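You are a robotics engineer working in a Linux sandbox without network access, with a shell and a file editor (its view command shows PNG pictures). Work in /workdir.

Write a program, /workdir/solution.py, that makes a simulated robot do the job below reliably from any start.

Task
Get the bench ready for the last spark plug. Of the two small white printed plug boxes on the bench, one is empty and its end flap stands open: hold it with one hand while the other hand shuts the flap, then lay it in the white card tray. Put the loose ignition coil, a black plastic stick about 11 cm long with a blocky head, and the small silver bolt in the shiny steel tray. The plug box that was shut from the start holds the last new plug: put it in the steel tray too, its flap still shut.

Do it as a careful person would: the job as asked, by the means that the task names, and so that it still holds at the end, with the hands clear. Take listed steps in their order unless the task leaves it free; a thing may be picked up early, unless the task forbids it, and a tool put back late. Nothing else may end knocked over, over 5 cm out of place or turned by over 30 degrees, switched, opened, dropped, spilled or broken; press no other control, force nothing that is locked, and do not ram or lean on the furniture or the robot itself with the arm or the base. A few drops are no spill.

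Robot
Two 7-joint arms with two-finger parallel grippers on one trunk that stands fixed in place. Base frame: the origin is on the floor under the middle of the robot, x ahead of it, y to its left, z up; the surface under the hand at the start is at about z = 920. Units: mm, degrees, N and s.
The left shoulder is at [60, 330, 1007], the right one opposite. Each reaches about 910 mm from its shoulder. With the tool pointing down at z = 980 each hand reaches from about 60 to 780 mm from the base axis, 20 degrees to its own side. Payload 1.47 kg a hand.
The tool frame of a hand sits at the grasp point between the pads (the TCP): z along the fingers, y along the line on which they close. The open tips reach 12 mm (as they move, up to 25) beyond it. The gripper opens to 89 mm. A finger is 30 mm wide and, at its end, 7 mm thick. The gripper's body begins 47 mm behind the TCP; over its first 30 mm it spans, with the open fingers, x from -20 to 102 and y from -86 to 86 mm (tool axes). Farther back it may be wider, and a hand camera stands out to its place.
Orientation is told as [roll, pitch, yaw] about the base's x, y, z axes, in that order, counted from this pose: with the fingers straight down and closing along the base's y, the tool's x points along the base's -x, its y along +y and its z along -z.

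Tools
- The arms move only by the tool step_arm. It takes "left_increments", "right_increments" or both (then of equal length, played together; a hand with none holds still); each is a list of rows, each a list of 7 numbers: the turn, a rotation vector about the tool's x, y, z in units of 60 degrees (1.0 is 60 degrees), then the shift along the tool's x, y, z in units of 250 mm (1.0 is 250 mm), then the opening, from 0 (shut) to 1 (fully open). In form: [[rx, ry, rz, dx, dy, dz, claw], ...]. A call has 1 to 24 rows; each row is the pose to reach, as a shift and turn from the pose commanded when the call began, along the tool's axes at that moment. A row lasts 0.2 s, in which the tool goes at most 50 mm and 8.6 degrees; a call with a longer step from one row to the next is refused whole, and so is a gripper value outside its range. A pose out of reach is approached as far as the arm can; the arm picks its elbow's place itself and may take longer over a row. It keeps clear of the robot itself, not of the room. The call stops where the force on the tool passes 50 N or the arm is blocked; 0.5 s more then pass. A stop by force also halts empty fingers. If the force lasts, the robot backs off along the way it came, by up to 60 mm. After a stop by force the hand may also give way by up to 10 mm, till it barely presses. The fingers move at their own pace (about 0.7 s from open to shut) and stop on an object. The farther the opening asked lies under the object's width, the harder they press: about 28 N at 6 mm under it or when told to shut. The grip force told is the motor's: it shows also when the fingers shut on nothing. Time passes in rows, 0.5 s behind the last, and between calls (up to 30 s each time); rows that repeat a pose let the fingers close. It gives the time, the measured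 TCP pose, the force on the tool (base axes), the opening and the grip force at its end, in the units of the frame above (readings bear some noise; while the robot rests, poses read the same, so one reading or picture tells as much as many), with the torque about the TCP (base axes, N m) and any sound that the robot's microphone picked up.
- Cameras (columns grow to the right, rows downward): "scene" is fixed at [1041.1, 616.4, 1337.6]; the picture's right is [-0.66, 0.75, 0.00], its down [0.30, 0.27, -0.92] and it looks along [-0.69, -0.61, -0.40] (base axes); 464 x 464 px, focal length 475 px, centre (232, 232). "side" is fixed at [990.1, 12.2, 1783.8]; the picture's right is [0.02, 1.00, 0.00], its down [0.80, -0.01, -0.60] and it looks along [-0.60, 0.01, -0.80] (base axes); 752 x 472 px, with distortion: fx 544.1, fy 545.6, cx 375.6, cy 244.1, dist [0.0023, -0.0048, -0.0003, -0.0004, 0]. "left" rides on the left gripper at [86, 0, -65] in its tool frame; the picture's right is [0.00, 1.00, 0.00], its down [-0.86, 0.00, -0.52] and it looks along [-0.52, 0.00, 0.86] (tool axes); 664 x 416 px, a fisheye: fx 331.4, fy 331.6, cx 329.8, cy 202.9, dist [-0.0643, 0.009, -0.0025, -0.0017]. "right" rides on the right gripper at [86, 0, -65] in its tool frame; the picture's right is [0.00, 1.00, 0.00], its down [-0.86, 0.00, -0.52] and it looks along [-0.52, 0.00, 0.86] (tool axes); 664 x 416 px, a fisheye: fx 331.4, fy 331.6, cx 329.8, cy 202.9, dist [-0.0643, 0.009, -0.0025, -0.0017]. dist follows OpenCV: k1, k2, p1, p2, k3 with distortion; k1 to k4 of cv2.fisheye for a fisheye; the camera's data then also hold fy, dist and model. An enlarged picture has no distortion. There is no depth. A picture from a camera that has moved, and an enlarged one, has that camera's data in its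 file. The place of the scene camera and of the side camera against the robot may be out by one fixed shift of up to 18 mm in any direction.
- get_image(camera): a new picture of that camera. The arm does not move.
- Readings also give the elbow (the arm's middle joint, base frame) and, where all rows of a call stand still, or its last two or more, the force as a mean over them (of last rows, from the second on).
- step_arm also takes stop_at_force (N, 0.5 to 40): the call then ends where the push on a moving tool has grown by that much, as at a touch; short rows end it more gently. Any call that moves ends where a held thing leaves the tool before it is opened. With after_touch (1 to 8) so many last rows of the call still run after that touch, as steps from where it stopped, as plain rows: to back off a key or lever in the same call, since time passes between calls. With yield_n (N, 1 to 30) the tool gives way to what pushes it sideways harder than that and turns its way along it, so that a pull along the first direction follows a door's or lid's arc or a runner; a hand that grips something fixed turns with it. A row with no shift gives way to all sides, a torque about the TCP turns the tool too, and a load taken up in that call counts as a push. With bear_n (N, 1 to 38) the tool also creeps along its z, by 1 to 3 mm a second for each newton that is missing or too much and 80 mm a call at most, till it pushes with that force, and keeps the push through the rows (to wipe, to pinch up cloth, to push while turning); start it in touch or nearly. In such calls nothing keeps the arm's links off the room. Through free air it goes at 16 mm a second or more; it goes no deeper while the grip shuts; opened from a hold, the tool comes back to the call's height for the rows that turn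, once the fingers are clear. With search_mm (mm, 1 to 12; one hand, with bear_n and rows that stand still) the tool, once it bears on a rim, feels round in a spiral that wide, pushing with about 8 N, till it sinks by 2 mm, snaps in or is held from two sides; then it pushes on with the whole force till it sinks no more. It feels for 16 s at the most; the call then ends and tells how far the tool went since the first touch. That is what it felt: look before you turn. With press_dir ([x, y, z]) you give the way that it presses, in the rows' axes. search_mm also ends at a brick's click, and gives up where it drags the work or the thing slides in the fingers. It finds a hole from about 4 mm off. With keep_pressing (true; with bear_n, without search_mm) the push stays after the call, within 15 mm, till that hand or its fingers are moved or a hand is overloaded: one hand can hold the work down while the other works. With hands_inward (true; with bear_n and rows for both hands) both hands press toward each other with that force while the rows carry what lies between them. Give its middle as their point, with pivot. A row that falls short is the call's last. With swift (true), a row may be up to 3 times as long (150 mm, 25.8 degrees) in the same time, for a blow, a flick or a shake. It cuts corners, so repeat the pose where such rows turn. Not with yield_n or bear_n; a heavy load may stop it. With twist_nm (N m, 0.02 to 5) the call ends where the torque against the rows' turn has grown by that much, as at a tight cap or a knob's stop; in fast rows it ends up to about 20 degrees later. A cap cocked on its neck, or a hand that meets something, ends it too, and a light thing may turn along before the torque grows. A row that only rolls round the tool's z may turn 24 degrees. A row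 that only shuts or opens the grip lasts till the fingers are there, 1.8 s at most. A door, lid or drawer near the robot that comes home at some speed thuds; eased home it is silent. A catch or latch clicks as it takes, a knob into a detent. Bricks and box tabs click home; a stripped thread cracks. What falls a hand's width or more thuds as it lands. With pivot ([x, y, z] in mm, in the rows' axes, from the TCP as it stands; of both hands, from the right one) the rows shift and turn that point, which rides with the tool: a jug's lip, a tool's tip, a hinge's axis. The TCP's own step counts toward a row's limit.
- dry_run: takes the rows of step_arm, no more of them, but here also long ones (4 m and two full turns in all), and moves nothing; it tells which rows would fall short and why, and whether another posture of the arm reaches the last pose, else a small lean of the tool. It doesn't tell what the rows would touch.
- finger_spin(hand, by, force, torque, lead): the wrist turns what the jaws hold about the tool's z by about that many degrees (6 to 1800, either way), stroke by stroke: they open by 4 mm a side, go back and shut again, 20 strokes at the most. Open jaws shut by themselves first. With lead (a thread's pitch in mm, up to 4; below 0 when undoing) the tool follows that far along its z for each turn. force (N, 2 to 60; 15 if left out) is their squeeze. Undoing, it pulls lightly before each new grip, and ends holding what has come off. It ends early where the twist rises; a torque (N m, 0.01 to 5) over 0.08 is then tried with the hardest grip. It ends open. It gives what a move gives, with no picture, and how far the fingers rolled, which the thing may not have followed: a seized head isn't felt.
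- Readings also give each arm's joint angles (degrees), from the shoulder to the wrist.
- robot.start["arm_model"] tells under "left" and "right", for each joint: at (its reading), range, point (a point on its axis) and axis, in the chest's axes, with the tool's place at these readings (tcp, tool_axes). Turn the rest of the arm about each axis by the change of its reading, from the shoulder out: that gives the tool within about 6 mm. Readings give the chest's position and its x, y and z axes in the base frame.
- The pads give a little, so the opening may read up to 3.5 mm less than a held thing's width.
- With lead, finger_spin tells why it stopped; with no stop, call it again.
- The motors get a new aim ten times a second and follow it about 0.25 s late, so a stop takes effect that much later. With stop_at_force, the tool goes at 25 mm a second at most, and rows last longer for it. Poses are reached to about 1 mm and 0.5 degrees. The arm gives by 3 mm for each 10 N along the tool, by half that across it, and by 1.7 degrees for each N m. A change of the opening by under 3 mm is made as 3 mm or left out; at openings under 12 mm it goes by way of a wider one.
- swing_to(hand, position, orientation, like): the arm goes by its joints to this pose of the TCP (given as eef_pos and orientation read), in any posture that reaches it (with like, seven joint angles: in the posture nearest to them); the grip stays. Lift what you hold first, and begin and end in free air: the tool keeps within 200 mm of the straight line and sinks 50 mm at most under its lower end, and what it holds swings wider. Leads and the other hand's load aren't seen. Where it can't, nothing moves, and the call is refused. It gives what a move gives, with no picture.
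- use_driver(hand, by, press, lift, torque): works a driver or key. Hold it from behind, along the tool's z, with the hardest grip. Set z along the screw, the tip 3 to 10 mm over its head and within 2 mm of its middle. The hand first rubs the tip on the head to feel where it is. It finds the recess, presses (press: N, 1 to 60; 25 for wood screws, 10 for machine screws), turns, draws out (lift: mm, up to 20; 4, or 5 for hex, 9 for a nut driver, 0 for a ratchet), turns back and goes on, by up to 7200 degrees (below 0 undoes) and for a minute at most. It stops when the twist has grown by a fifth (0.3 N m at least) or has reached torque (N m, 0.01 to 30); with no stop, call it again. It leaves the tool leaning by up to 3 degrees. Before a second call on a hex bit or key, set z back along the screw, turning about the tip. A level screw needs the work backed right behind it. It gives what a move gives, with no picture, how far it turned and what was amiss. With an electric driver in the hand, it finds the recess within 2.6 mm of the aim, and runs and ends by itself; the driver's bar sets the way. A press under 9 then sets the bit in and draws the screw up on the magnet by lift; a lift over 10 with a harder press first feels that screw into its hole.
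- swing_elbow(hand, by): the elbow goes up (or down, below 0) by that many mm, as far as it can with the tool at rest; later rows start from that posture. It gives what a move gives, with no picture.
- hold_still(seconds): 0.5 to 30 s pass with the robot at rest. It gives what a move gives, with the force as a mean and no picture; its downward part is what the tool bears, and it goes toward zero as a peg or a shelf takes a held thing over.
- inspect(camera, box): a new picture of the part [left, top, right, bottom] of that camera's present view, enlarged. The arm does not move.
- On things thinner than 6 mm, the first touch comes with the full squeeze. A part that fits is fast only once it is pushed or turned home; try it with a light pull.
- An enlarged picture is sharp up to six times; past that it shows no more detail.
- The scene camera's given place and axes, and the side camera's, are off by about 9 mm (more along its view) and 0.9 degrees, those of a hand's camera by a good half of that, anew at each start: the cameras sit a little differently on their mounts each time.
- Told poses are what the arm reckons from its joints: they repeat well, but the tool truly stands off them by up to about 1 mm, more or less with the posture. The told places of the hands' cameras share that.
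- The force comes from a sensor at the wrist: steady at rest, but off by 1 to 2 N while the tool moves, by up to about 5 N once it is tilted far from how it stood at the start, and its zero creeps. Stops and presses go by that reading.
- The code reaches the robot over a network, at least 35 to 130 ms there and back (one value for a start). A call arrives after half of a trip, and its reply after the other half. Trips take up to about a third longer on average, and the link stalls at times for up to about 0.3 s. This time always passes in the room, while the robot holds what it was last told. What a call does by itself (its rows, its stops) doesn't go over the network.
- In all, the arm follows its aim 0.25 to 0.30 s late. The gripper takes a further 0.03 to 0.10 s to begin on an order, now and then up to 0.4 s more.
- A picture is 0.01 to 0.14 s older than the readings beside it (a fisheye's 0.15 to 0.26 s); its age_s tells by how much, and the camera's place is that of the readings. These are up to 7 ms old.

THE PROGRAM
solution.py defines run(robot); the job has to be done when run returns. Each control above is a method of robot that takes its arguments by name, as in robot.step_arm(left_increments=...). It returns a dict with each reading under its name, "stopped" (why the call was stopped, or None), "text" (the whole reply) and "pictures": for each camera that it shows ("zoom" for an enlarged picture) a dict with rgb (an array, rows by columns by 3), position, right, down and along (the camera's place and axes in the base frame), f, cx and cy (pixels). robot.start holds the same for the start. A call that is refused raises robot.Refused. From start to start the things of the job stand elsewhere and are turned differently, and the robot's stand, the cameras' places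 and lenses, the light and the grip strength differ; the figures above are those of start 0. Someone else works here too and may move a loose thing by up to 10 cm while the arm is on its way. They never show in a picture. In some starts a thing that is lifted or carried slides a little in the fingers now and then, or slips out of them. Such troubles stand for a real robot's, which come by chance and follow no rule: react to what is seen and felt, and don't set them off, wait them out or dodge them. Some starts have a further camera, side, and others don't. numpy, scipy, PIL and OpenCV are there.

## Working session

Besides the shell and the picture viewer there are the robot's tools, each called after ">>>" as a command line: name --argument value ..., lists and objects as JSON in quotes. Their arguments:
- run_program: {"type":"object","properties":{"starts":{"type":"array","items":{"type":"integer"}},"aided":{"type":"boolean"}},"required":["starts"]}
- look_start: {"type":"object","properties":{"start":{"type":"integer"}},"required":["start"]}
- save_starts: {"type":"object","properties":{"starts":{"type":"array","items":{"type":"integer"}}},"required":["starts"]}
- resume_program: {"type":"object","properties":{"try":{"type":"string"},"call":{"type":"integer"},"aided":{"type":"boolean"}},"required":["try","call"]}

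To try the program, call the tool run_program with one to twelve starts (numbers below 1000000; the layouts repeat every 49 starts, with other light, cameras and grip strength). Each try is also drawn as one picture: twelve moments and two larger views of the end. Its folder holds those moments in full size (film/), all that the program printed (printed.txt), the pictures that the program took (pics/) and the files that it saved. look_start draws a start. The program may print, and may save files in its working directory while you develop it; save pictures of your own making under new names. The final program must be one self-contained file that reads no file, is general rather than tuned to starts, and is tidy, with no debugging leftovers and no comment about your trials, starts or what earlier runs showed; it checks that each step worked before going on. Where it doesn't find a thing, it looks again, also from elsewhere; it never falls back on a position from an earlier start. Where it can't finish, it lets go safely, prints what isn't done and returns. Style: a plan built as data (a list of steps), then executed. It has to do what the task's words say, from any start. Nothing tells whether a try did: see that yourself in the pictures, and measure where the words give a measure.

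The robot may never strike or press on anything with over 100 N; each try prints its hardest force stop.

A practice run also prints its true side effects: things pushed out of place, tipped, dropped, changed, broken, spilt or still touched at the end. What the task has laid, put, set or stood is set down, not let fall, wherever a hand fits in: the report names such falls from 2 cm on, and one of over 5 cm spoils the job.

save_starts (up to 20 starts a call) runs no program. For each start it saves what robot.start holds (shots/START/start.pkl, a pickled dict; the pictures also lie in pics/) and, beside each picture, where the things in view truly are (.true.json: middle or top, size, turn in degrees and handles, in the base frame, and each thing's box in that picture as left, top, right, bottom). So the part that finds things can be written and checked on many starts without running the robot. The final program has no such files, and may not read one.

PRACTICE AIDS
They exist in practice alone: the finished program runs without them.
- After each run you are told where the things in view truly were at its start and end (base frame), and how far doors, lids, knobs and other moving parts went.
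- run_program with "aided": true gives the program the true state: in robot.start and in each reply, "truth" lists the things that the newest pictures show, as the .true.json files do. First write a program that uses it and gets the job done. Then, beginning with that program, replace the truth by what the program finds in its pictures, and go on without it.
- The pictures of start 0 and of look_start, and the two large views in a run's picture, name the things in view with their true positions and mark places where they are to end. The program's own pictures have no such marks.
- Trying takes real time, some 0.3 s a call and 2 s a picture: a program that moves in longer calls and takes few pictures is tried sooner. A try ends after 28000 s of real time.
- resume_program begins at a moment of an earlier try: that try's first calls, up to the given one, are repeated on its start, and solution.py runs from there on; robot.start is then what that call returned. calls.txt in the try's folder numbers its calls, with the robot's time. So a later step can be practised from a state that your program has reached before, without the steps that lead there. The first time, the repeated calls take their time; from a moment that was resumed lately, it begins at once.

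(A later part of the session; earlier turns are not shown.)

>>> run_program --starts '[116,117,118,119,121,122]' --aided true

```text
start 116: the program ran to its end; ended at 376 s after 207 calls; force stops 0; side effects: parts tray was pushed out of place; picture: runs/017_start116/film.png
truly, at the start (base frame, mm): number 1 plug box middle [629.0, -344.0, 932.0], turned 166.0 degrees; end flap middle [570.0, -329.0, 953.0], turned to 130.0 degrees (shut 0.0, open 170.0); white card tray middle [288.0, -56.0, 935.0], turned -59.0 degrees; coil bolt middle [305.0, 154.0, 925.0], turned -90.0 degrees; steel parts tray middle [326.0, 290.0, 932.0], turned -102.0 degrees; ignition coil middle [707.0, 339.0, 932.0], turned -82.0 degrees; number 3 plug box middle [650.0, -150.0, 932.0], turned -90.0 degrees; cardboard plug sleeve middle [473.0, -80.0, 927.0], turned -80.0 degrees; cardboard plug sleeve middle [514.0, -154.0, 927.0], turned -150.0 degrees; blue rag middle [545.0, -535.0, 926.0], its own corners [[473.0, -677.0, 923.0], [478.0, -676.0, 929.0], [480.0, -395.0, 929.0], [476.0, -396.0, 923.0]], 53% lying open
truly, at the end (base frame, mm): number 1 plug box middle [288.0, -57.0, 936.0], turned 121.0 degrees; end flap middle [262.0, -14.0, 936.0], turned to 0.0 degrees (shut 0.0, open 170.0); white card tray middle [288.0, -56.0, 935.0], turned -59.0 degrees; coil bolt middle [218.0, 237.0, 929.0], turned 27.0 degrees; steel parts tray middle [266.0, 268.0, 932.0], turned -110.0 degrees; ignition coil middle [265.0, 255.0, 936.0], turned 68.0 degrees; number 3 plug box middle [299.0, 243.0, 950.0], turned -105.0 degrees; blue rag middle [545.0, -535.0, 926.0], its own corners [[473.0, -677.0, 923.0], [478.0, -676.0, 929.0], [480.0, -395.0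, 929.0], [476.0, -396.0, 923.0]], 53% lying open; red screwdriver middle [585.0, 565.0, 933.0], turned -31.0 degrees; end flap middle [285.0, 195.0, 954.0], turned to 0.0 degrees (shut 0.0, open 170.0)
truly, parts that move: end flap turns from 0 (shut) to 170 (open) degrees: 130 at the start, 0 to 130 on the way, 0 at the end; blue ratchet square drive turns from 0 (shut) to 360 (open) degrees: 0 at the start, 0 to 0 on the way, 0 at the end; end flap turns from 0 (shut) to 170 (open) degrees: 130 at the start, 130 to 130 on the way, 130 at the end; end flap turns from 0 (shut) to 170 (open) degrees: 0 at the start, 0 to 0 on the way, 0 at the end; blue ratchet reverse lever turns from -25 (shut) to 25 (open) degrees: 25 at the start, 25 to 25 on the way, 25 at the end; end flap turns from 0 (shut) to 170 (open) degrees: 130 at the start, 130 to 130 on the way, 130 at the end; end flap turns from 0 (shut) to 170 (open) degrees: 130 at the start, 130 to 130 on the way, 130 at the end; end flap turns from 0 (shut) to 170 (open) degrees: 130 at the start, 130 to 130 on the way, 130 at the end
Trying to lay the empty box in the card tray: the empty box is not between the fingers.
Trying to put the coil in the steel tray: the coil is not between the fingers.
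Trying to put the coil in the steel tray: the coil is not between the fingers.
Trying to put the coil in the steel tray: the steel tray is no longer where it was.
Trying to put the bolt in the steel tray: the bolt is not between the fingers.
Trying to put the bolt in the steel tray: the left arm stopped (stopped in row 3 (left hand): the held thing left the tool; the commanded pose is now the measured one).
Trying to put the bolt in the steel tray: the bolt is not between the fingers.
Trying to put the full box in the steel tray: the full box is not between the fingers.
The bench is ready.

start 117: the program ran to its end; ended at 379 s after 209 calls; force stops 0; side effects: coil bolt was let fall 3 cm into its place; picture: runs/017_start117/film.png
truly, at the start (base frame, mm): number 1 plug box middle [689.0, -126.0, 932.0], turned -95.0 degrees; end flap middle [683.0, -186.0, 953.0], turned to 130.0 degrees (shut 0.0, open 170.0); white card tray middle [350.0, -298.0, 935.0], turned 50.0 degrees; coil bolt middle [405.0, 103.0, 925.0], turned -90.0 degrees; steel parts tray middle [411.0, 200.0, 932.0], turned -178.0 degrees; ignition coil middle [807.0, 289.0, 932.0], turned -82.0 degrees; number 3 plug box middle [750.0, -200.0, 932.0], turned -90.0 degrees; cardboard plug sleeve middle [573.0, -130.0, 927.0], turned -80.0 degrees; cardboard plug sleeve middle [614.0, -204.0, 927.0], turned -150.0 degrees
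truly, at the end (base frame, mm): number 1 plug box middle [351.0, -298.0, 936.0], turned -130.0 degrees; end flap middle [319.0, -337.0, 936.0], turned to -0.0 degrees (shut 0.0, open 170.0); white card tray middle [350.0, -298.0, 935.0], turned 50.0 degrees; coil bolt middle [353.0, 186.0, 929.0], turned 116.0 degrees; steel parts tray middle [411.0, 200.0, 932.0], turned -178.0 degrees; ignition coil middle [400.0, 222.0, 936.0], turned -179.0 degrees; number 3 plug box middle [428.0, 179.0, 936.0], turned 2.0 degrees; blue rag middle [644.0, -585.0, 926.0], its own corners [[573.0, -727.0, 923.0], [578.0, -726.0, 929.0], [579.0, -445.0, 929.0], [575.0, -446.0, 923.0]], 53% lying open
truly, parts that move: end flap turns from 0 (shut) to 170 (open) degrees: 130 at the start, -0 to 130 on the way, -0 at the end; end flap turns from 0 (shut) to 170 (open) degrees: 130 at the start, 130 to 130 on the way, 130 at the end; end flap turns from 0 (shut) to 170 (open) degrees: 0 at the start, 0 to 0 on the way, 0 at the end; blue ratchet reverse lever turns from -25 (shut) to 25 (open) degrees: 25 at the start, 25 to 25 on the way, 25 at the end; blue ratchet square drive turns from 0 (shut) to 360 (open) degrees: 0 at the start, 0 to 0 on the way, 0 at the end; end flap turns from 0 (shut) to 170 (open) degrees: 130 at the start, 130 to 130 on the way, 130 at the end; end flap turns from 0 (shut) to 170 (open) degrees: 130 at the start, 130 to 130 on the way, 130 at the end; end flap turns from 0 (shut) to 170 (open) degrees: 130 at the start, 130 to 130 on the way, 130 at the end
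Trying to lay the empty box in the card tray: the empty box is not between the fingers.
Trying to put the coil in the steel tray: the coil is not between the fingers.
Trying to put the bolt in the steel tray: the bolt is not between the fingers.
Trying to put the bolt in the steel tray: the bolt is no longer where it was.
Trying to put the bolt in the steel tray: no hand can take the bolt where it lies.
Trying to put the bolt in the steel tray: no hand can take the bolt where it lies.
Trying to put the bolt in the steel tray: no hand can take the bolt where it lies.
Trying to put the bolt in the steel tray: no hand can take the bolt where it lies.
Trying to put the bolt in the steel tray: no hand can take the bolt where it lies.
Trying to put the bolt in the steel tray: no hand can take the bolt where it lies.
Trying to put the full box in the steel tray: the full box is not between the fingers.
Not done: put the bolt in the steel tray.

start 118: the program ran to its end; ended at 1800 s after 1103 calls; force stops 0; side effects: tool carton was pushed out of place; picture: runs/017_start118/film.png
truly, at the start (base frame, mm): number 1 plug box middle [676.0, -319.0, 932.0], turned -15.0 degrees; end flap middle [734.0, -335.0, 953.0], turned to 130.0 degrees (shut 0.0, open 170.0); white card tray middle [405.0, -161.0, 935.0], turned -122.0 degrees; coil bolt middle [355.0, 154.0, 925.0], turned -90.0 degrees; steel parts tray middle [417.0, 303.0, 932.0], turned 46.0 degrees; ignition coil middle [757.0, 339.0, 932.0], turned -82.0 degrees; number 3 plug box middle [700.0, -150.0, 932.0], turned -90.0 degrees; cardboard plug sleeve middle [564.0, -154.0, 927.0], turned -150.0 degrees; cardboard plug sleeve middle [523.0, -80.0, 927.0], turned -80.0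 degrees; blue rag middle [595.0, -535.0, 926.0], its own corners [[523.0, -677.0, 923.0], [528.0, -676.0, 929.0], [530.0, -395.0, 929.0], [526.0, -396.0, 923.0]], 53% lying open; end flap middle [700.0, -200.0, 932.0], turned to 0.0 degrees (shut 0.0, open 170.0)
truly, at the end (base frame, mm): number 1 plug box middle [432.0, -228.0, 936.0], turned -124.0 degrees; end flap middle [405.0, -270.0, 936.0], turned to 0.0 degrees (shut 0.0, open 170.0); white card tray middle [433.0, -225.0, 935.0], turned -123.0 degrees; coil bolt middle [355.0, 154.0, 925.0], turned -90.0 degrees; steel parts tray middle [417.0, 303.0, 932.0], turned 46.0 degrees; ignition coil middle [757.0, 339.0, 932.0], turned -82.0 degrees; number 3 plug box middle [700.0, -150.0, 932.0], turned -90.0 degrees; blue rag middle [595.0, -535.0, 926.0], its own corners [[523.0, -677.0, 923.0], [528.0, -676.0, 929.0], [530.0, -395.0, 929.0], [526.0, -396.0, 923.0]], 53% lying open; red screwdriver middle [635.0, 565.0, 933.0], turned -31.0 degrees
truly, parts that move: end flap turns from 0 (shut) to 170 (open) degrees: 130 at the start, 130 to 130 on the way, 130 at the end; end flap turns from 0 (shut) to 170 (open) degrees: 0 at the start, 0 to 0 on the way, 0 at the end; end flap turns from 0 (shut) to 170 (open) degrees: 130 at the start, 0 to 130 on the way, 0 at the end; blue ratchet square drive turns from 0 (shut) to 360 (open) degrees: 0 at the start, 0 to 0 on the way, 0 at the end; blue ratchet reverse lever turns from -25 (shut) to 25 (open) degrees: 25 at the start, 25 to 25 on the way, 25 at the end; end flap turns from 0 (shut) to 170 (open) degrees: 130 at the start, 130 to 130 on the way, 130 at the end; end flap turns from 0 (shut) to 170 (open) degrees: 130 at the start, 130 to 130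 on the way, 130 at the end; end flap turns from 0 (shut) to 170 (open) degrees: 130 at the start, 130 to 130 on the way, 130 at the end
e seen on the bench.
Trying to put the coil in the steel tray: the steel tray is not to be seen on the bench.
Trying to put the coil in the steel tray: the steel tray is not to be seen on the bench.
Trying to put the bolt in the steel tray: the steel tray is not to be seen on the bench.
Trying to put the bolt in the steel tray: the steel tray is not to be seen on the bench.
Trying to put the bolt in the steel tray: the steel tray is not to be seen on the bench.
Trying to put the bolt in the steel tray: the steel tray is not to be seen on the bench.
Trying to put the bolt in the steel tray: the steel tray is not to be seen on the bench.
Trying to put the bolt in the steel tray: the steel tray is not to be seen on the bench.
Trying to put the bolt in the steel tray: the steel tray is not to be seen on the bench.
Trying to put the bolt in the steel tray: the steel tray is not to be seen on the bench.
Trying to put the full box in the steel tray: the steel tray is not to be seen on the bench.
Trying to put the full box in the steel tray: the steel tray is not to be seen on the bench.
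Trying to put the full box in the steel tray: the steel tray is not to be seen on the bench.
Trying to put the full box in the steel tray: the steel tray is not to be seen on the bench.
Trying to put the full box in the steel tray: the steel tray is not to be seen on the bench.
Trying to put the full box in the steel tray: the steel tray is not to be seen on the bench.
Trying to put the full box in the steel tray: the steel tray is not to be seen on the bench.
Trying to put the full box in the steel tray: the steel tray is not to be seen on the bench.
Trying to look into the trays once more: the steel tray is not to be seen on the bench.
Trying to look into the trays once more: the steel tray is not to be seen on the bench.
Trying to look into the trays once more: the steel tray is not to be seen on the bench.
Trying to look into the trays once more: the steel tray is not to be seen on the bench.
Trying to look into the trays once more: the steel tray is not to be seen on the bench.
Trying to look into the trays once more: the steel tray is not to be seen on the bench.
Trying to look into the trays once more: the steel tray is not to be seen on the bench.
Trying to look into the trays once more: the steel tray is not to be seen on the bench.
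Not done: put the coil in the steel tray; put the bolt in the steel tray; put the full box in the steel tray; look into the trays once more.

start 119: the program ran to its end; ended at 729 s after 402 calls; force stops 0; side effects: none; picture: runs/017_start119/film.png
truly, at the start (base frame, mm): number 1 plug box middle [401.0, -259.0, 932.0], turned -164.0 degrees; end flap middle [343.0, -276.0, 953.0], turned to 130.0 degrees (shut 0.0, open 170.0); white card tray middle [296.0, -25.0, 935.0], turned 26.0 degrees; coil bolt middle [355.0, 153.0, 925.0], turned -90.0 degrees; steel parts tray middle [472.0, 62.0, 932.0], turned -89.0 degrees; ignition coil middle [757.0, 339.0, 932.0], turned -82.0 degrees; number 3 plug box middle [700.0, -150.0, 932.0], turned -90.0 degrees; cardboard plug sleeve middle [523.0, -80.0, 927.0], turned -80.0 degrees; cardboard plug sleeve middle [564.0, -154.0, 927.0], turned -150.0 degrees
truly, at the end (base frame, mm): number 1 plug box middle [303.0, -20.0, 936.0], turned -151.0 degrees; end flap middle [259.0, -44.0, 936.0], turned to 0.0 degrees (shut 0.0, open 170.0); white card tray middle [296.0, -22.0, 935.0], turned 27.0 degrees; coil bolt middle [425.0, 62.0, 949.0], turned 92.0 degrees; steel parts tray middle [464.0, 61.0, 932.0], turned -90.0 degrees; ignition coil middle [437.0, 51.0, 936.0], turned -86.0 degrees; number 3 plug box middle [486.0, 74.0, 936.0], turned 90.0 degrees; blue rag middle [594.0, -535.0, 926.0], its own corners [[523.0, -677.0, 923.0], [528.0, -676.0, 929.0], [530.0, -395.0, 929.0], [525.0, -396.0, 923.0]], 53% lying open; red screwdriver middle [635.0, 565.0, 933.0], turned -31.0 degrees
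truly, parts that move: end flap turns from 0 (shut) to 170 (open) degrees: 130 at the start, -0 to 130 on the way, 0 at the end; blue ratchet square drive turns from 0 (shut) to 360 (open) degrees: 0 at the start, 0 to 0 on the way, 0 at the end; blue ratchet reverse lever turns from -25 (shut) to 25 (open) degrees: 25 at the start, 25 to 25 on the way, 25 at the end; end flap turns from 0 (shut) to 170 (open) degrees: 130 at the start, 130 to 130 on the way, 130 at the end; end flap turns from 0 (shut) to 170 (open) degrees: 0 at the start, 0 to 0 on the way, 0 at the end; end flap turns from 0 (shut) to 170 (open) degrees: 0 at the start, 0 to 0 on the way, 0 at the end; end flap turns from 0 (shut) to 170 (open) degrees: 0 at the start, 0 to 0 on the way, 0 at the end; end flap turns from 0 (shut) to 170 (open) degrees: 0 at the start, 0 to 0 on the way, 0 at the end
Trying to lay the empty box in the card tray: the empty box is not between the fingers.
Trying to lay the empty box in the card tray: the empty box is no longer where it was.
Trying to lay the empty box in the card tray: the empty box is no longer where it was.
Trying to lay the empty box in the card tray: the empty box is no longer where it was.
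Trying to put the coil in the steel tray: the coil is no longer where it was.
Trying to put the coil in the steel tray: the coil is not between the fingers.
Trying to put the bolt in the steel tray: the bolt is not between the fingers.
Trying to put the bolt in the steel tray: the fingers hold something wider than the bolt.
Trying to put the bolt in the steel tray: the bolt is no longer where it was.
Trying to put the bolt in the steel tray: the bolt is no longer where it was.
Trying to put the bolt in the steel tray: the bolt is not to be seen on the bench.
Trying to put the bolt in the steel tray: the bolt is not to be seen on the bench.
Trying to put the bolt in the steel tray: no hand can take the bolt where it lies.
Trying to put the bolt in the steel tray: no hand can take the bolt where it lies.
Trying to put the full box in the steel tray: the full box is not between the fingers.
Not done: put the bolt in the steel tray.

start 121: the program ran to its end; ended at 844 s after 467 calls; force stops 0; side effects: parts tray was pushed out of place; coil bolt was let fall 4 cm into its place; ignition coil was let fall 4 cm into its place; picture: runs/017_start121/film.png
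truly, at the start (base frame, mm): number 1 plug box middle [575.0, -338.0, 932.0], turned 85.0 degrees; end flap middle [580.0, -278.0, 953.0], turned to 130.0 degrees (shut 0.0, open 170.0); white card tray middle [324.0, -283.0, 935.0], turned -7.0 degrees; coil bolt middle [355.0, 103.0, 925.0], turned -90.0 degrees; steel parts tray middle [540.0, 110.0, 932.0], turned 87.0 degrees; ignition coil middle [757.0, 289.0, 932.0], turned -82.0 degrees; number 3 plug box middle [700.0, -200.0, 932.0], turned -90.0 degrees; vice jaw middle [242.0, -1000.0, 990.0], slid to 0.0 (shut 0.0, open 80.0); blue rag middle [594.0, -585.0, 926.0], its own corners [[523.0, -727.0, 923.0], [528.0, -726.0, 929.0], [529.0, -445.0, 929.0], [525.0, -446.0, 923.0]], 53% lying open; vice screw bar middle [168.0, -1000.0, 966.0], turned to 0.0 degrees (shut 0.0, open 200.0); cardboard plug sleeve middle [523.0, -130.0, 927.0], turned -80.0 degrees
truly, at the end (base frame, mm): number 1 plug box middle [324.0, -284.0, 936.0], turned -7.0 degrees; end flap middle [373.0, -290.0, 936.0], turned to 0.0 degrees (shut 0.0, open 170.0); white card tray middle [324.0, -283.0, 935.0], turned -7.0 degrees; coil bolt middle [270.0, 134.0, 929.0], turned 180.0 degrees; steel parts tray middle [309.0, 187.0, 932.0], turned 89.0 degrees; ignition coil middle [280.0, 205.0, 936.0], turned -88.0 degrees; number 3 plug box middle [294.0, 214.0, 957.0], turned -75.0 degrees; blue rag middle [594.0, -585.0, 926.0], its own corners [[523.0, -727.0, 923.0], [528.0, -726.0, 929.0], [529.0, -445.0, 929.0], [525.0, -446.0, 923.0]], 53% lying open; end flap middle [307.0, 166.0, 956.0], turned to 0.0 degrees (shut 0.0, open 170.0); red screwdriver middle [635.0, 515.0, 933.0], turned -31.0 degrees
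truly, parts that move: end flap turns from 0 (shut) to 170 (open) degrees: 130 at the start, 0 to 130 on the way, 0 at the end; vice jaw slides from 0 (shut) to 80 (open) mm: 0 at the start, 0 to 0 on the way, 0 at the end; vice screw bar turns from 0 (shut) to 200 (open) degrees: 0 at the start, 0 to 0 on the way, 0 at the end; end flap turns from 0 (shut) to 170 (open) degrees: 130 at the start, 130 to 130 on the way, 130 at the end; end flap turns from 0 (shut) to 170 (open) degrees: 0 at the start, 0 to 0 on the way, 0 at the end; blue ratchet reverse lever turns from -25 (shut) to 25 (open) degrees: 25 at the start, 25 to 25 on the way, 25 at the end; blue ratchet square drive turns from 0 (shut) to 360 (open) degrees: 0 at the start, 0 to 0 on the way, 0 at the end; end flap turns from 0 (shut) to 170 (open) degrees: 130 at the start, 130 to 130 on the way, 130 at the end
Trying to lay the empty box in the card tray: the empty box is not between the fingers.
Trying to put the coil in the steel tray: the coil is not between the fingers.
Trying to put the bolt in the steel tray: the bolt is not between the fingers.
Trying to put the bolt in the steel tray: the bolt is no longer where it was.
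Trying to put the bolt in the steel tray: the bolt is no longer where it was.
Trying to put the bolt in the steel tray: the bolt is not to be seen on the bench.
Trying to put the bolt in the steel tray: the bolt is not to be seen on the bench.
Trying to put the bolt in the steel tray: the bolt is not to be seen on the bench.
Trying to put the bolt in the steel tray: the bolt is not to be seen on the bench.
Trying to put the bolt in the steel tray: the bolt is not to be seen on the bench.
Trying to put the full box in the steel tray: the full box met something on its way down.
Trying to put the full box in the steel tray: the fingers met something above the full box.
Trying to put the full box in the steel tray: the fingers met something above the full box.
Trying to put the full box in the steel tray: the fingers met something above the full box.
Trying to put the full box in the steel tray: the fingers met something above the full box.
Trying to put the full box in the steel tray: the fingers met something above the full box.
Trying to put the full box in the steel tray: the fingers met something above the full box.
Trying to put the full box in the steel tray: the fingers met something above the full box.
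Not done: put the bolt in the steel tray; put the full box in the steel tray.

start 122: the program ran to its end; ended at 647 s after 366 calls; force stops 0; side effects: torch was pushed out of place; torch was dropped, not set down; picture: runs/017_start122/film.png
truly, at the start (base frame, mm): number 1 plug box middle [547.0, -299.0, 932.0], turned -151.0 degrees; end flap middle [494.0, -329.0, 953.0], turned to 130.0 degrees (shut 0.0, open 170.0); white card tray middle [448.0, 13.0, 935.0], turned -165.0 degrees; coil bolt middle [355.0, 153.0, 925.0], turned -90.0 degrees; steel parts tray middle [617.0, 294.0, 932.0], turned 139.0 degrees; ignition coil middle [757.0, 339.0, 932.0], turned -82.0 degrees; number 3 plug box middle [700.0, -150.0, 932.0], turned -90.0 degrees; cardboard plug sleeve middle [523.0, -80.0, 927.0], turned -80.0 degrees; cardboard plug sleeve middle [564.0, -154.0, 927.0], turned -150.0 degrees
truly, at the end (base frame, mm): number 1 plug box middle [443.0, 12.0, 936.0], turned -165.0 degrees; end flap middle [394.0, -1.0, 936.0], turned to 0.0 degrees (shut 0.0, open 170.0); white card tray middle [448.0, 13.0, 935.0], turned -165.0 degrees; coil bolt middle [600.0, 342.0, 929.0], turned -76.0 degrees; steel parts tray middle [616.0, 293.0, 932.0], turned 140.0 degrees; ignition coil middle [586.0, 271.0, 942.0], turned -138.0 degrees; number 3 plug box middle [640.0, 298.0, 936.0], turned -43.0 degrees; blue rag middle [594.0, -535.0, 926.0], its own corners [[523.0, -677.0, 923.0], [528.0, -676.0, 929.0], [530.0, -395.0, 929.0], [525.0, -396.0, 923.0]], 53% lying open; red screwdriver middle [635.0, 565.0, 933.0], turned -31.0 degrees
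truly, parts that move: end flap turns from 0 (shut) to 170 (open) degrees: 130 at the start, 0 to 130 on the way, 0 at the end; blue ratchet square drive turns from 0 (shut) to 360 (open) degrees: 0 at the start, 0 to 0 on the way, 0 at the end; end flap turns from 0 (shut) to 170 (open) degrees: 130 at the start, 130 to 130 on the way, 130 at the end; end flap turns from 0 (shut) to 170 (open) degrees: 0 at the start, 0 to 0 on the way, 0 at the end; blue ratchet reverse lever turns from -25 (shut) to 25 (open) degrees: 25 at the start, 25 to 25 on the way, 25 at the end; end flap turns from 0 (shut) to 170 (open) degrees: 130 at the start, 130 to 130 on the way, 130 at the end; end flap turns from 0 (shut) to 170 (open) degrees: 130 at the start, -0 to 130 on the way, -0 at the end; end flap turns from 0 (shut) to 170 (open) degrees: -0 at the start, -0 to -0 on the way, -0 at the end
Trying to lay the empty box in the card tray: the empty box is not between the fingers.
Trying to put the coil in the steel tray: the coil is not between the fingers.
Trying to put the bolt in the steel tray: the bolt is not between the fingers.
Trying to put the bolt in the steel tray: the bolt is no longer where it was.
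Trying to put the bolt in the steel tray: the bolt is not to be seen on the bench.
Trying to put the bolt in the steel tray: the right arm stopped (stopped in row 11 (right hand): the held thing left the tool; the commanded pose is now the measured one).
Trying to put the bolt in the steel tray: the bolt is no longer where it was.
Trying to put the bolt in the steel tray: the bolt is not between the fingers.
Trying to put the bolt in the steel tray: the right arm stopped (stopped in row 1 (right hand): the held thing left the tool; the commanded pose is now the measured one).
Trying to put the bolt in the steel tray: the bolt is no longer where it was.
Trying to put the full box in the steel tray: the full box is not between the fingers.
Not done: put the bolt in the steel tray.
```

```bash
cd /workdir && ls && ls src dev && wc -l src/* && cat dev/build.sh && cat dev/L && cat dev/inject.py && cat dev/debug.py
```

```text
__pycache__
dev
pics
runs
shots
solution.py
src
start0
dev:
L
base.py
build.sh
collect.py
data.py
debug.py
e1.py
e2.py
e3.py
ev.py
ev2.py
ev3.py
ev4.py
ev5.py
held.py
ident.py
inject.py
kin0.py
lab.py
mont.py
pack.py
plantest.py
sub.py
sum4.py
tab.py
vw.py

src:
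00_head.py
10_view.py
20_shapes.py
30_find.py
40_arm.py
50_plan.py
60_job.py
70_run.py
  136 src/00_head.py
  177 src/10_view.py
  178 src/20_shapes.py
  250 src/30_find.py
  223 src/40_arm.py
  219 src/50_plan.py
  443 src/60_job.py
   46 src/70_run.py
 1672 total
#!/bin/bash
cd /workdir; cat src/*.py > solution.py; [ "$1" = final ] || cat dev/debug.py >> solution.py; [ -n "$2" ] && cat "$2" >> solution.py; python3 -m py_compile solution.py && wc -l solution.py
#!/bin/bash
# dev/L run from to [all]
f=$(ls -d /workdir/runs/$1)/log.txt
awk -v a=${2:-0} -v b=${3:-9999} '{s=$0; sub(/^\[ */,"",s); n=s+0; if (n>=a && n<=b) print}' $f | if [ -n "$4" ]; then cat; else grep -v '^\[[ 0-9.]*\]    '; fi | sed 's/ pitch-\?0 roll-\?0//g; s/\.0\([],]\)/\1/g' | cut -c1-230

# ---- DEV: drop each thing once by opening the fingers for a moment
_MODES = ['hover', 'rim', 'descent', 'rim2']
_done = set(); _inner = Link.call
def _icall(self, control, **k):
    j = _S['job']
    if control == 'step_arm' and j:
        key = 'left_increments' if 'left_increments' in k else 'right_increments'
        arm = j.left if key[0] == 'l' else j.right
        if arm.load and arm.load.name not in _done and 'flap' not in _S['step']:
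            name = arm.load.name; tray = j.bench.things['card tray' if name == 'empty box' else 'steel tray']
            seed = int(abs(self.robot.start['right_eef_pos'][0] * 10 + self.robot.start['left_eef_pos'][1] * 10))
            mode = _MODES[(seed + ['empty box', 'coil', 'bolt', 'full box'].index(name)) % 4]
            for i, row in enumerate(k[key]):
                p = arm.pose @ nudge(np.r_[np.array(row[3:6]) * 250, np.array(row[:3]) * 60]) @ arm.held
                d = tray.depth(p[:3, 3]); down = 'stop_at_force' in k
                if (mode == 'rim' and d > -12) or (mode == 'rim2' and d > 2) or (mode == 'hover' and down and d > 0) or (mode == 'descent' and down and d > 0 and i > 4):
                    _done.add(name); k[key] = k[key][:i + 1]; _inner(self, control, **k)
                    g = row[6]; _inner(self, control, **{key: [[0] * 6 + [g + 0.2]] * 4})
                    _log('INJECT', name, mode, f'depth {d:.0f}', _p(p))
                    return _inner(self, control, **{key: [[0] * 6 + [g]] * 4})
    return _inner(self, control, **k)
Link.call = _icall


# ================================================================ DEV ONLY
import time as _time, pickle as _pickle, traceback as _tb
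np.set_printoptions(precision=1, suppress=True, linewidth=200)
_LOG = open('log.txt', 'w'); _DATA = []; _S = {'truth': {}, 'clock': 0, 'job': None, 'n': 0}
def _log(*a): print(f"[{_S['n']:3d} {_S['clock']:5.1f}]", *a, file=_LOG, flush=True)
_TN = {'empty box': 'number 1 plug box', 'full box': 'number 3 plug box', 'coil': 'ignition coil', 'bolt': 'coil bolt', 'card tray': 'white card tray', 'steel tray': 'steel parts tray'}
def _p(p): return 'None' if p is None else f"({p[0,3]:.1f},{p[1,3]:.1f},{p[2,3]:.1f} h{heading(p[:3,0]):.0f} pitch{np.degrees(np.arcsin(p[2,0])):.0f} roll{np.degrees(np.arcsin(p[2,1])):.0f})"
def _t(name):
    t = _S['truth'].get(_TN[name]); return '' if t is None else f"true {t['centre']} y{t['yaw']} t{t['tilt']}"
def _s(g): return f"M{g.merit:.2f}{'*' if g.sure else ' '} e{g.edges:.2f} m{g.marks:.2f} in{g.inner:.2f} ar{g.around:.2f} seen{g.seen:.2f} {_p(g.pose)}"
_call = Link.call
def _dcall(self, control, **k):
    try: r = _call(self, control, **k)
    except Trouble as e: _S['n'] += 1; _log('REFUSED', control, e); raise
    _S['clock'] = r.get('clock', _S['clock']); _S['n'] += 1
    for t in r.get('truth') or []:
        _S['truth'][t['name'] if 'flap' not in t['name'] else 'flap' + str(t['pivot'])] = t
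    if control in ('step_arm', 'swing_to'):
        h = k.get('hand') or ('left' if 'left_increments' in k else 'right')
        if 'short' in r['text']: _log('TEXT', [l for l in r['text'].split('\n') if 'short' in l][0][:300])
        _log('  ', control[:5], h[0], len(k.get(h + '_increments', [])), r[h + '_eef_pos'], 'q', np.round(r[h + '_joint angles']).astype(int).tolist(), 'gap', r[h + '_finger_gap'], r[h + '_grasp_force'], 'F', r[h + '_contact_force'], 'STOP ' + str(r['stopped'])[11:70] if r['stopped'] else '', r.get('heard') or '')
    return r
Link.call = _dcall
_view = Arm.view
def _dview(self):
    v = _view(self); d = dict(self.link.readings['pictures'][self.name]); d['rgb'] = cv2.imencode('.png', d['rgb'])[1]
    j = _S['job']
    d.update(hand=self.name, n=_S['n'], tool=self.pose, gap=v.gap, truth=dict(_S['truth']), err=self.mount_error, load=self.load and self.load.name, held=self.held, tag=_S.get('step'),
             known={n: (t.pose, t.shapes.index(t.shape) if t.shape in t.shapes else 0, t.shape is OPEN_BOX) for n, t in j.bench.things.items()} if j else {})
    _DATA.append(d); return v
Arm.view = _dview
def _wrap(cls, name, after=None, before=None):
    f = getattr(cls, name) if cls else globals()[name]
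    def g(*a, **k):
        if before: before(*a, **k)
        t = _time.process_time(); r = f(*a, **k)
        if after: after(r, _time.process_time() - t, *a, **k)
        return r
    setattr(cls, name, g) if cls else globals().__setitem__(name, g)
def _held(r, dt, j, arm, view):
    t = _S['truth'].get(_TN[arm.load.name]); p = arm.pose @ _sp['held']
    g = fit(arm.load.shape, [view], p, (14, 8, 15), HELD_FREEDOMS, on_wood=False)
    _log('held', arm.load.name, f'nominal {judge(arm.load.shape, [view], p, False).match:.2f}', _p(p), f'fit {g.match:.2f}', _s(g), 'TAKEN' if _sp['held'] is not arm.held else '', _t(arm.load.name))
_sp = {'s': []}
_wrap(Job, 'measure_hold', _held, lambda j, arm, *a: _sp.update(held=arm.held))
_wrap(None, 'search', lambda r, dt, *a, **k: _sp['s'].append([round(float(g.merit), 2) for g in r]))
_wrap(None, 'judge', lambda r, dt, *a, **k: _sp.setdefault('j', []).append(r))
def _noted(b, t, shape, pose):
    g = [g for g in _sp.get('j', []) if g.pose is pose]; _sp.update(g=_s(g[-1]) if g else _p(pose))
_wrap(Bench, 'note', before=_noted)
def _clear(*a): _sp.update(s=[], j=[], g='NOT SEEN')
_wrap(Bench, 'identify', lambda r, dt, j, t, v: _log('identify', t.name, _sp['g'], _t(t.name), _sp['s'], f'{dt:.1f}s'), _clear)
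_wrap(Bench, 'spot', lambda r, dt, j, t, v: _log('spot', t.name, _sp['g'], _t(t.name), _sp['s'], [c.name for c in t.contents] or '', f'{dt:.1f}s'), _clear)
_wrap(Bench, 'spot_in_trays', lambda r, dt, j, t, v: _log('INTRAY', t.name, _sp['g'], _t(t.name), _sp['s'], f'{dt:.1f}s'), _clear)
_wrap(None, 'mouth_evidence', lambda r, dt, *a: _log(f'mouth {r:.2f}', [(t['now'], t['pivot']) for k, t in _S['truth'].items() if 'flap' in k][-2:]))
_wrap(None, 'best_grasp', lambda g, dt, arms, t, room, on: _log('grasp', t.name, g.arm.name, 'along', g.along, 'flip', g.flip, 'lean', g.lean, 'roll', g.roll, 'skew', g.skew, 'open', g.opening, f'crowd {g.crowding(room):.1f} onward {on(g.arm, g.held()):.1f} {dt:.1f}s'))
_wrap(Job, 'set_down', before=lambda j, arm, pose, *a: _log('set_down', arm.load.name, 'tool', _p(pose), 'thing', _p(pose @ arm.held)))
_wrap(Job, 'put_aside', before=lambda j, arm, *a: _log('ASIDE', arm.load.name))
_wrap(None, 'flap_evidence', lambda r, dt, *a: _log(f'flap {r:.2f}', [(t['now'], t['pivot']) for k, t in _S['truth'].items() if 'flap' in k][-2:]))
_wrap(None, 'calibrate', lambda r, dt, *a: _log('mount', r[:3, 3], rotvec(r[:3, :3]), f'{dt:.1f}s'))
def _before_step(step, job): _S['job'] = job; _S['step'] = step.words; _log('=====', step.words)
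_wrap(Step, 'attempt', before=_before_step)
_print = print
def print(*a, **k):
    if 'file' not in k:
        _log('PRINT', *a)
        import sys
        if sys.exc_info()[0] not in (None, Trouble): _log(_tb.format_exc())
    _print(*a, **k)
_run = run
def run(robot):
    try: _run(robot)
    except Exception: _log(_tb.format_exc()); raise
    finally: _pickle.dump(_DATA, open('views.pkl', 'wb'))
```

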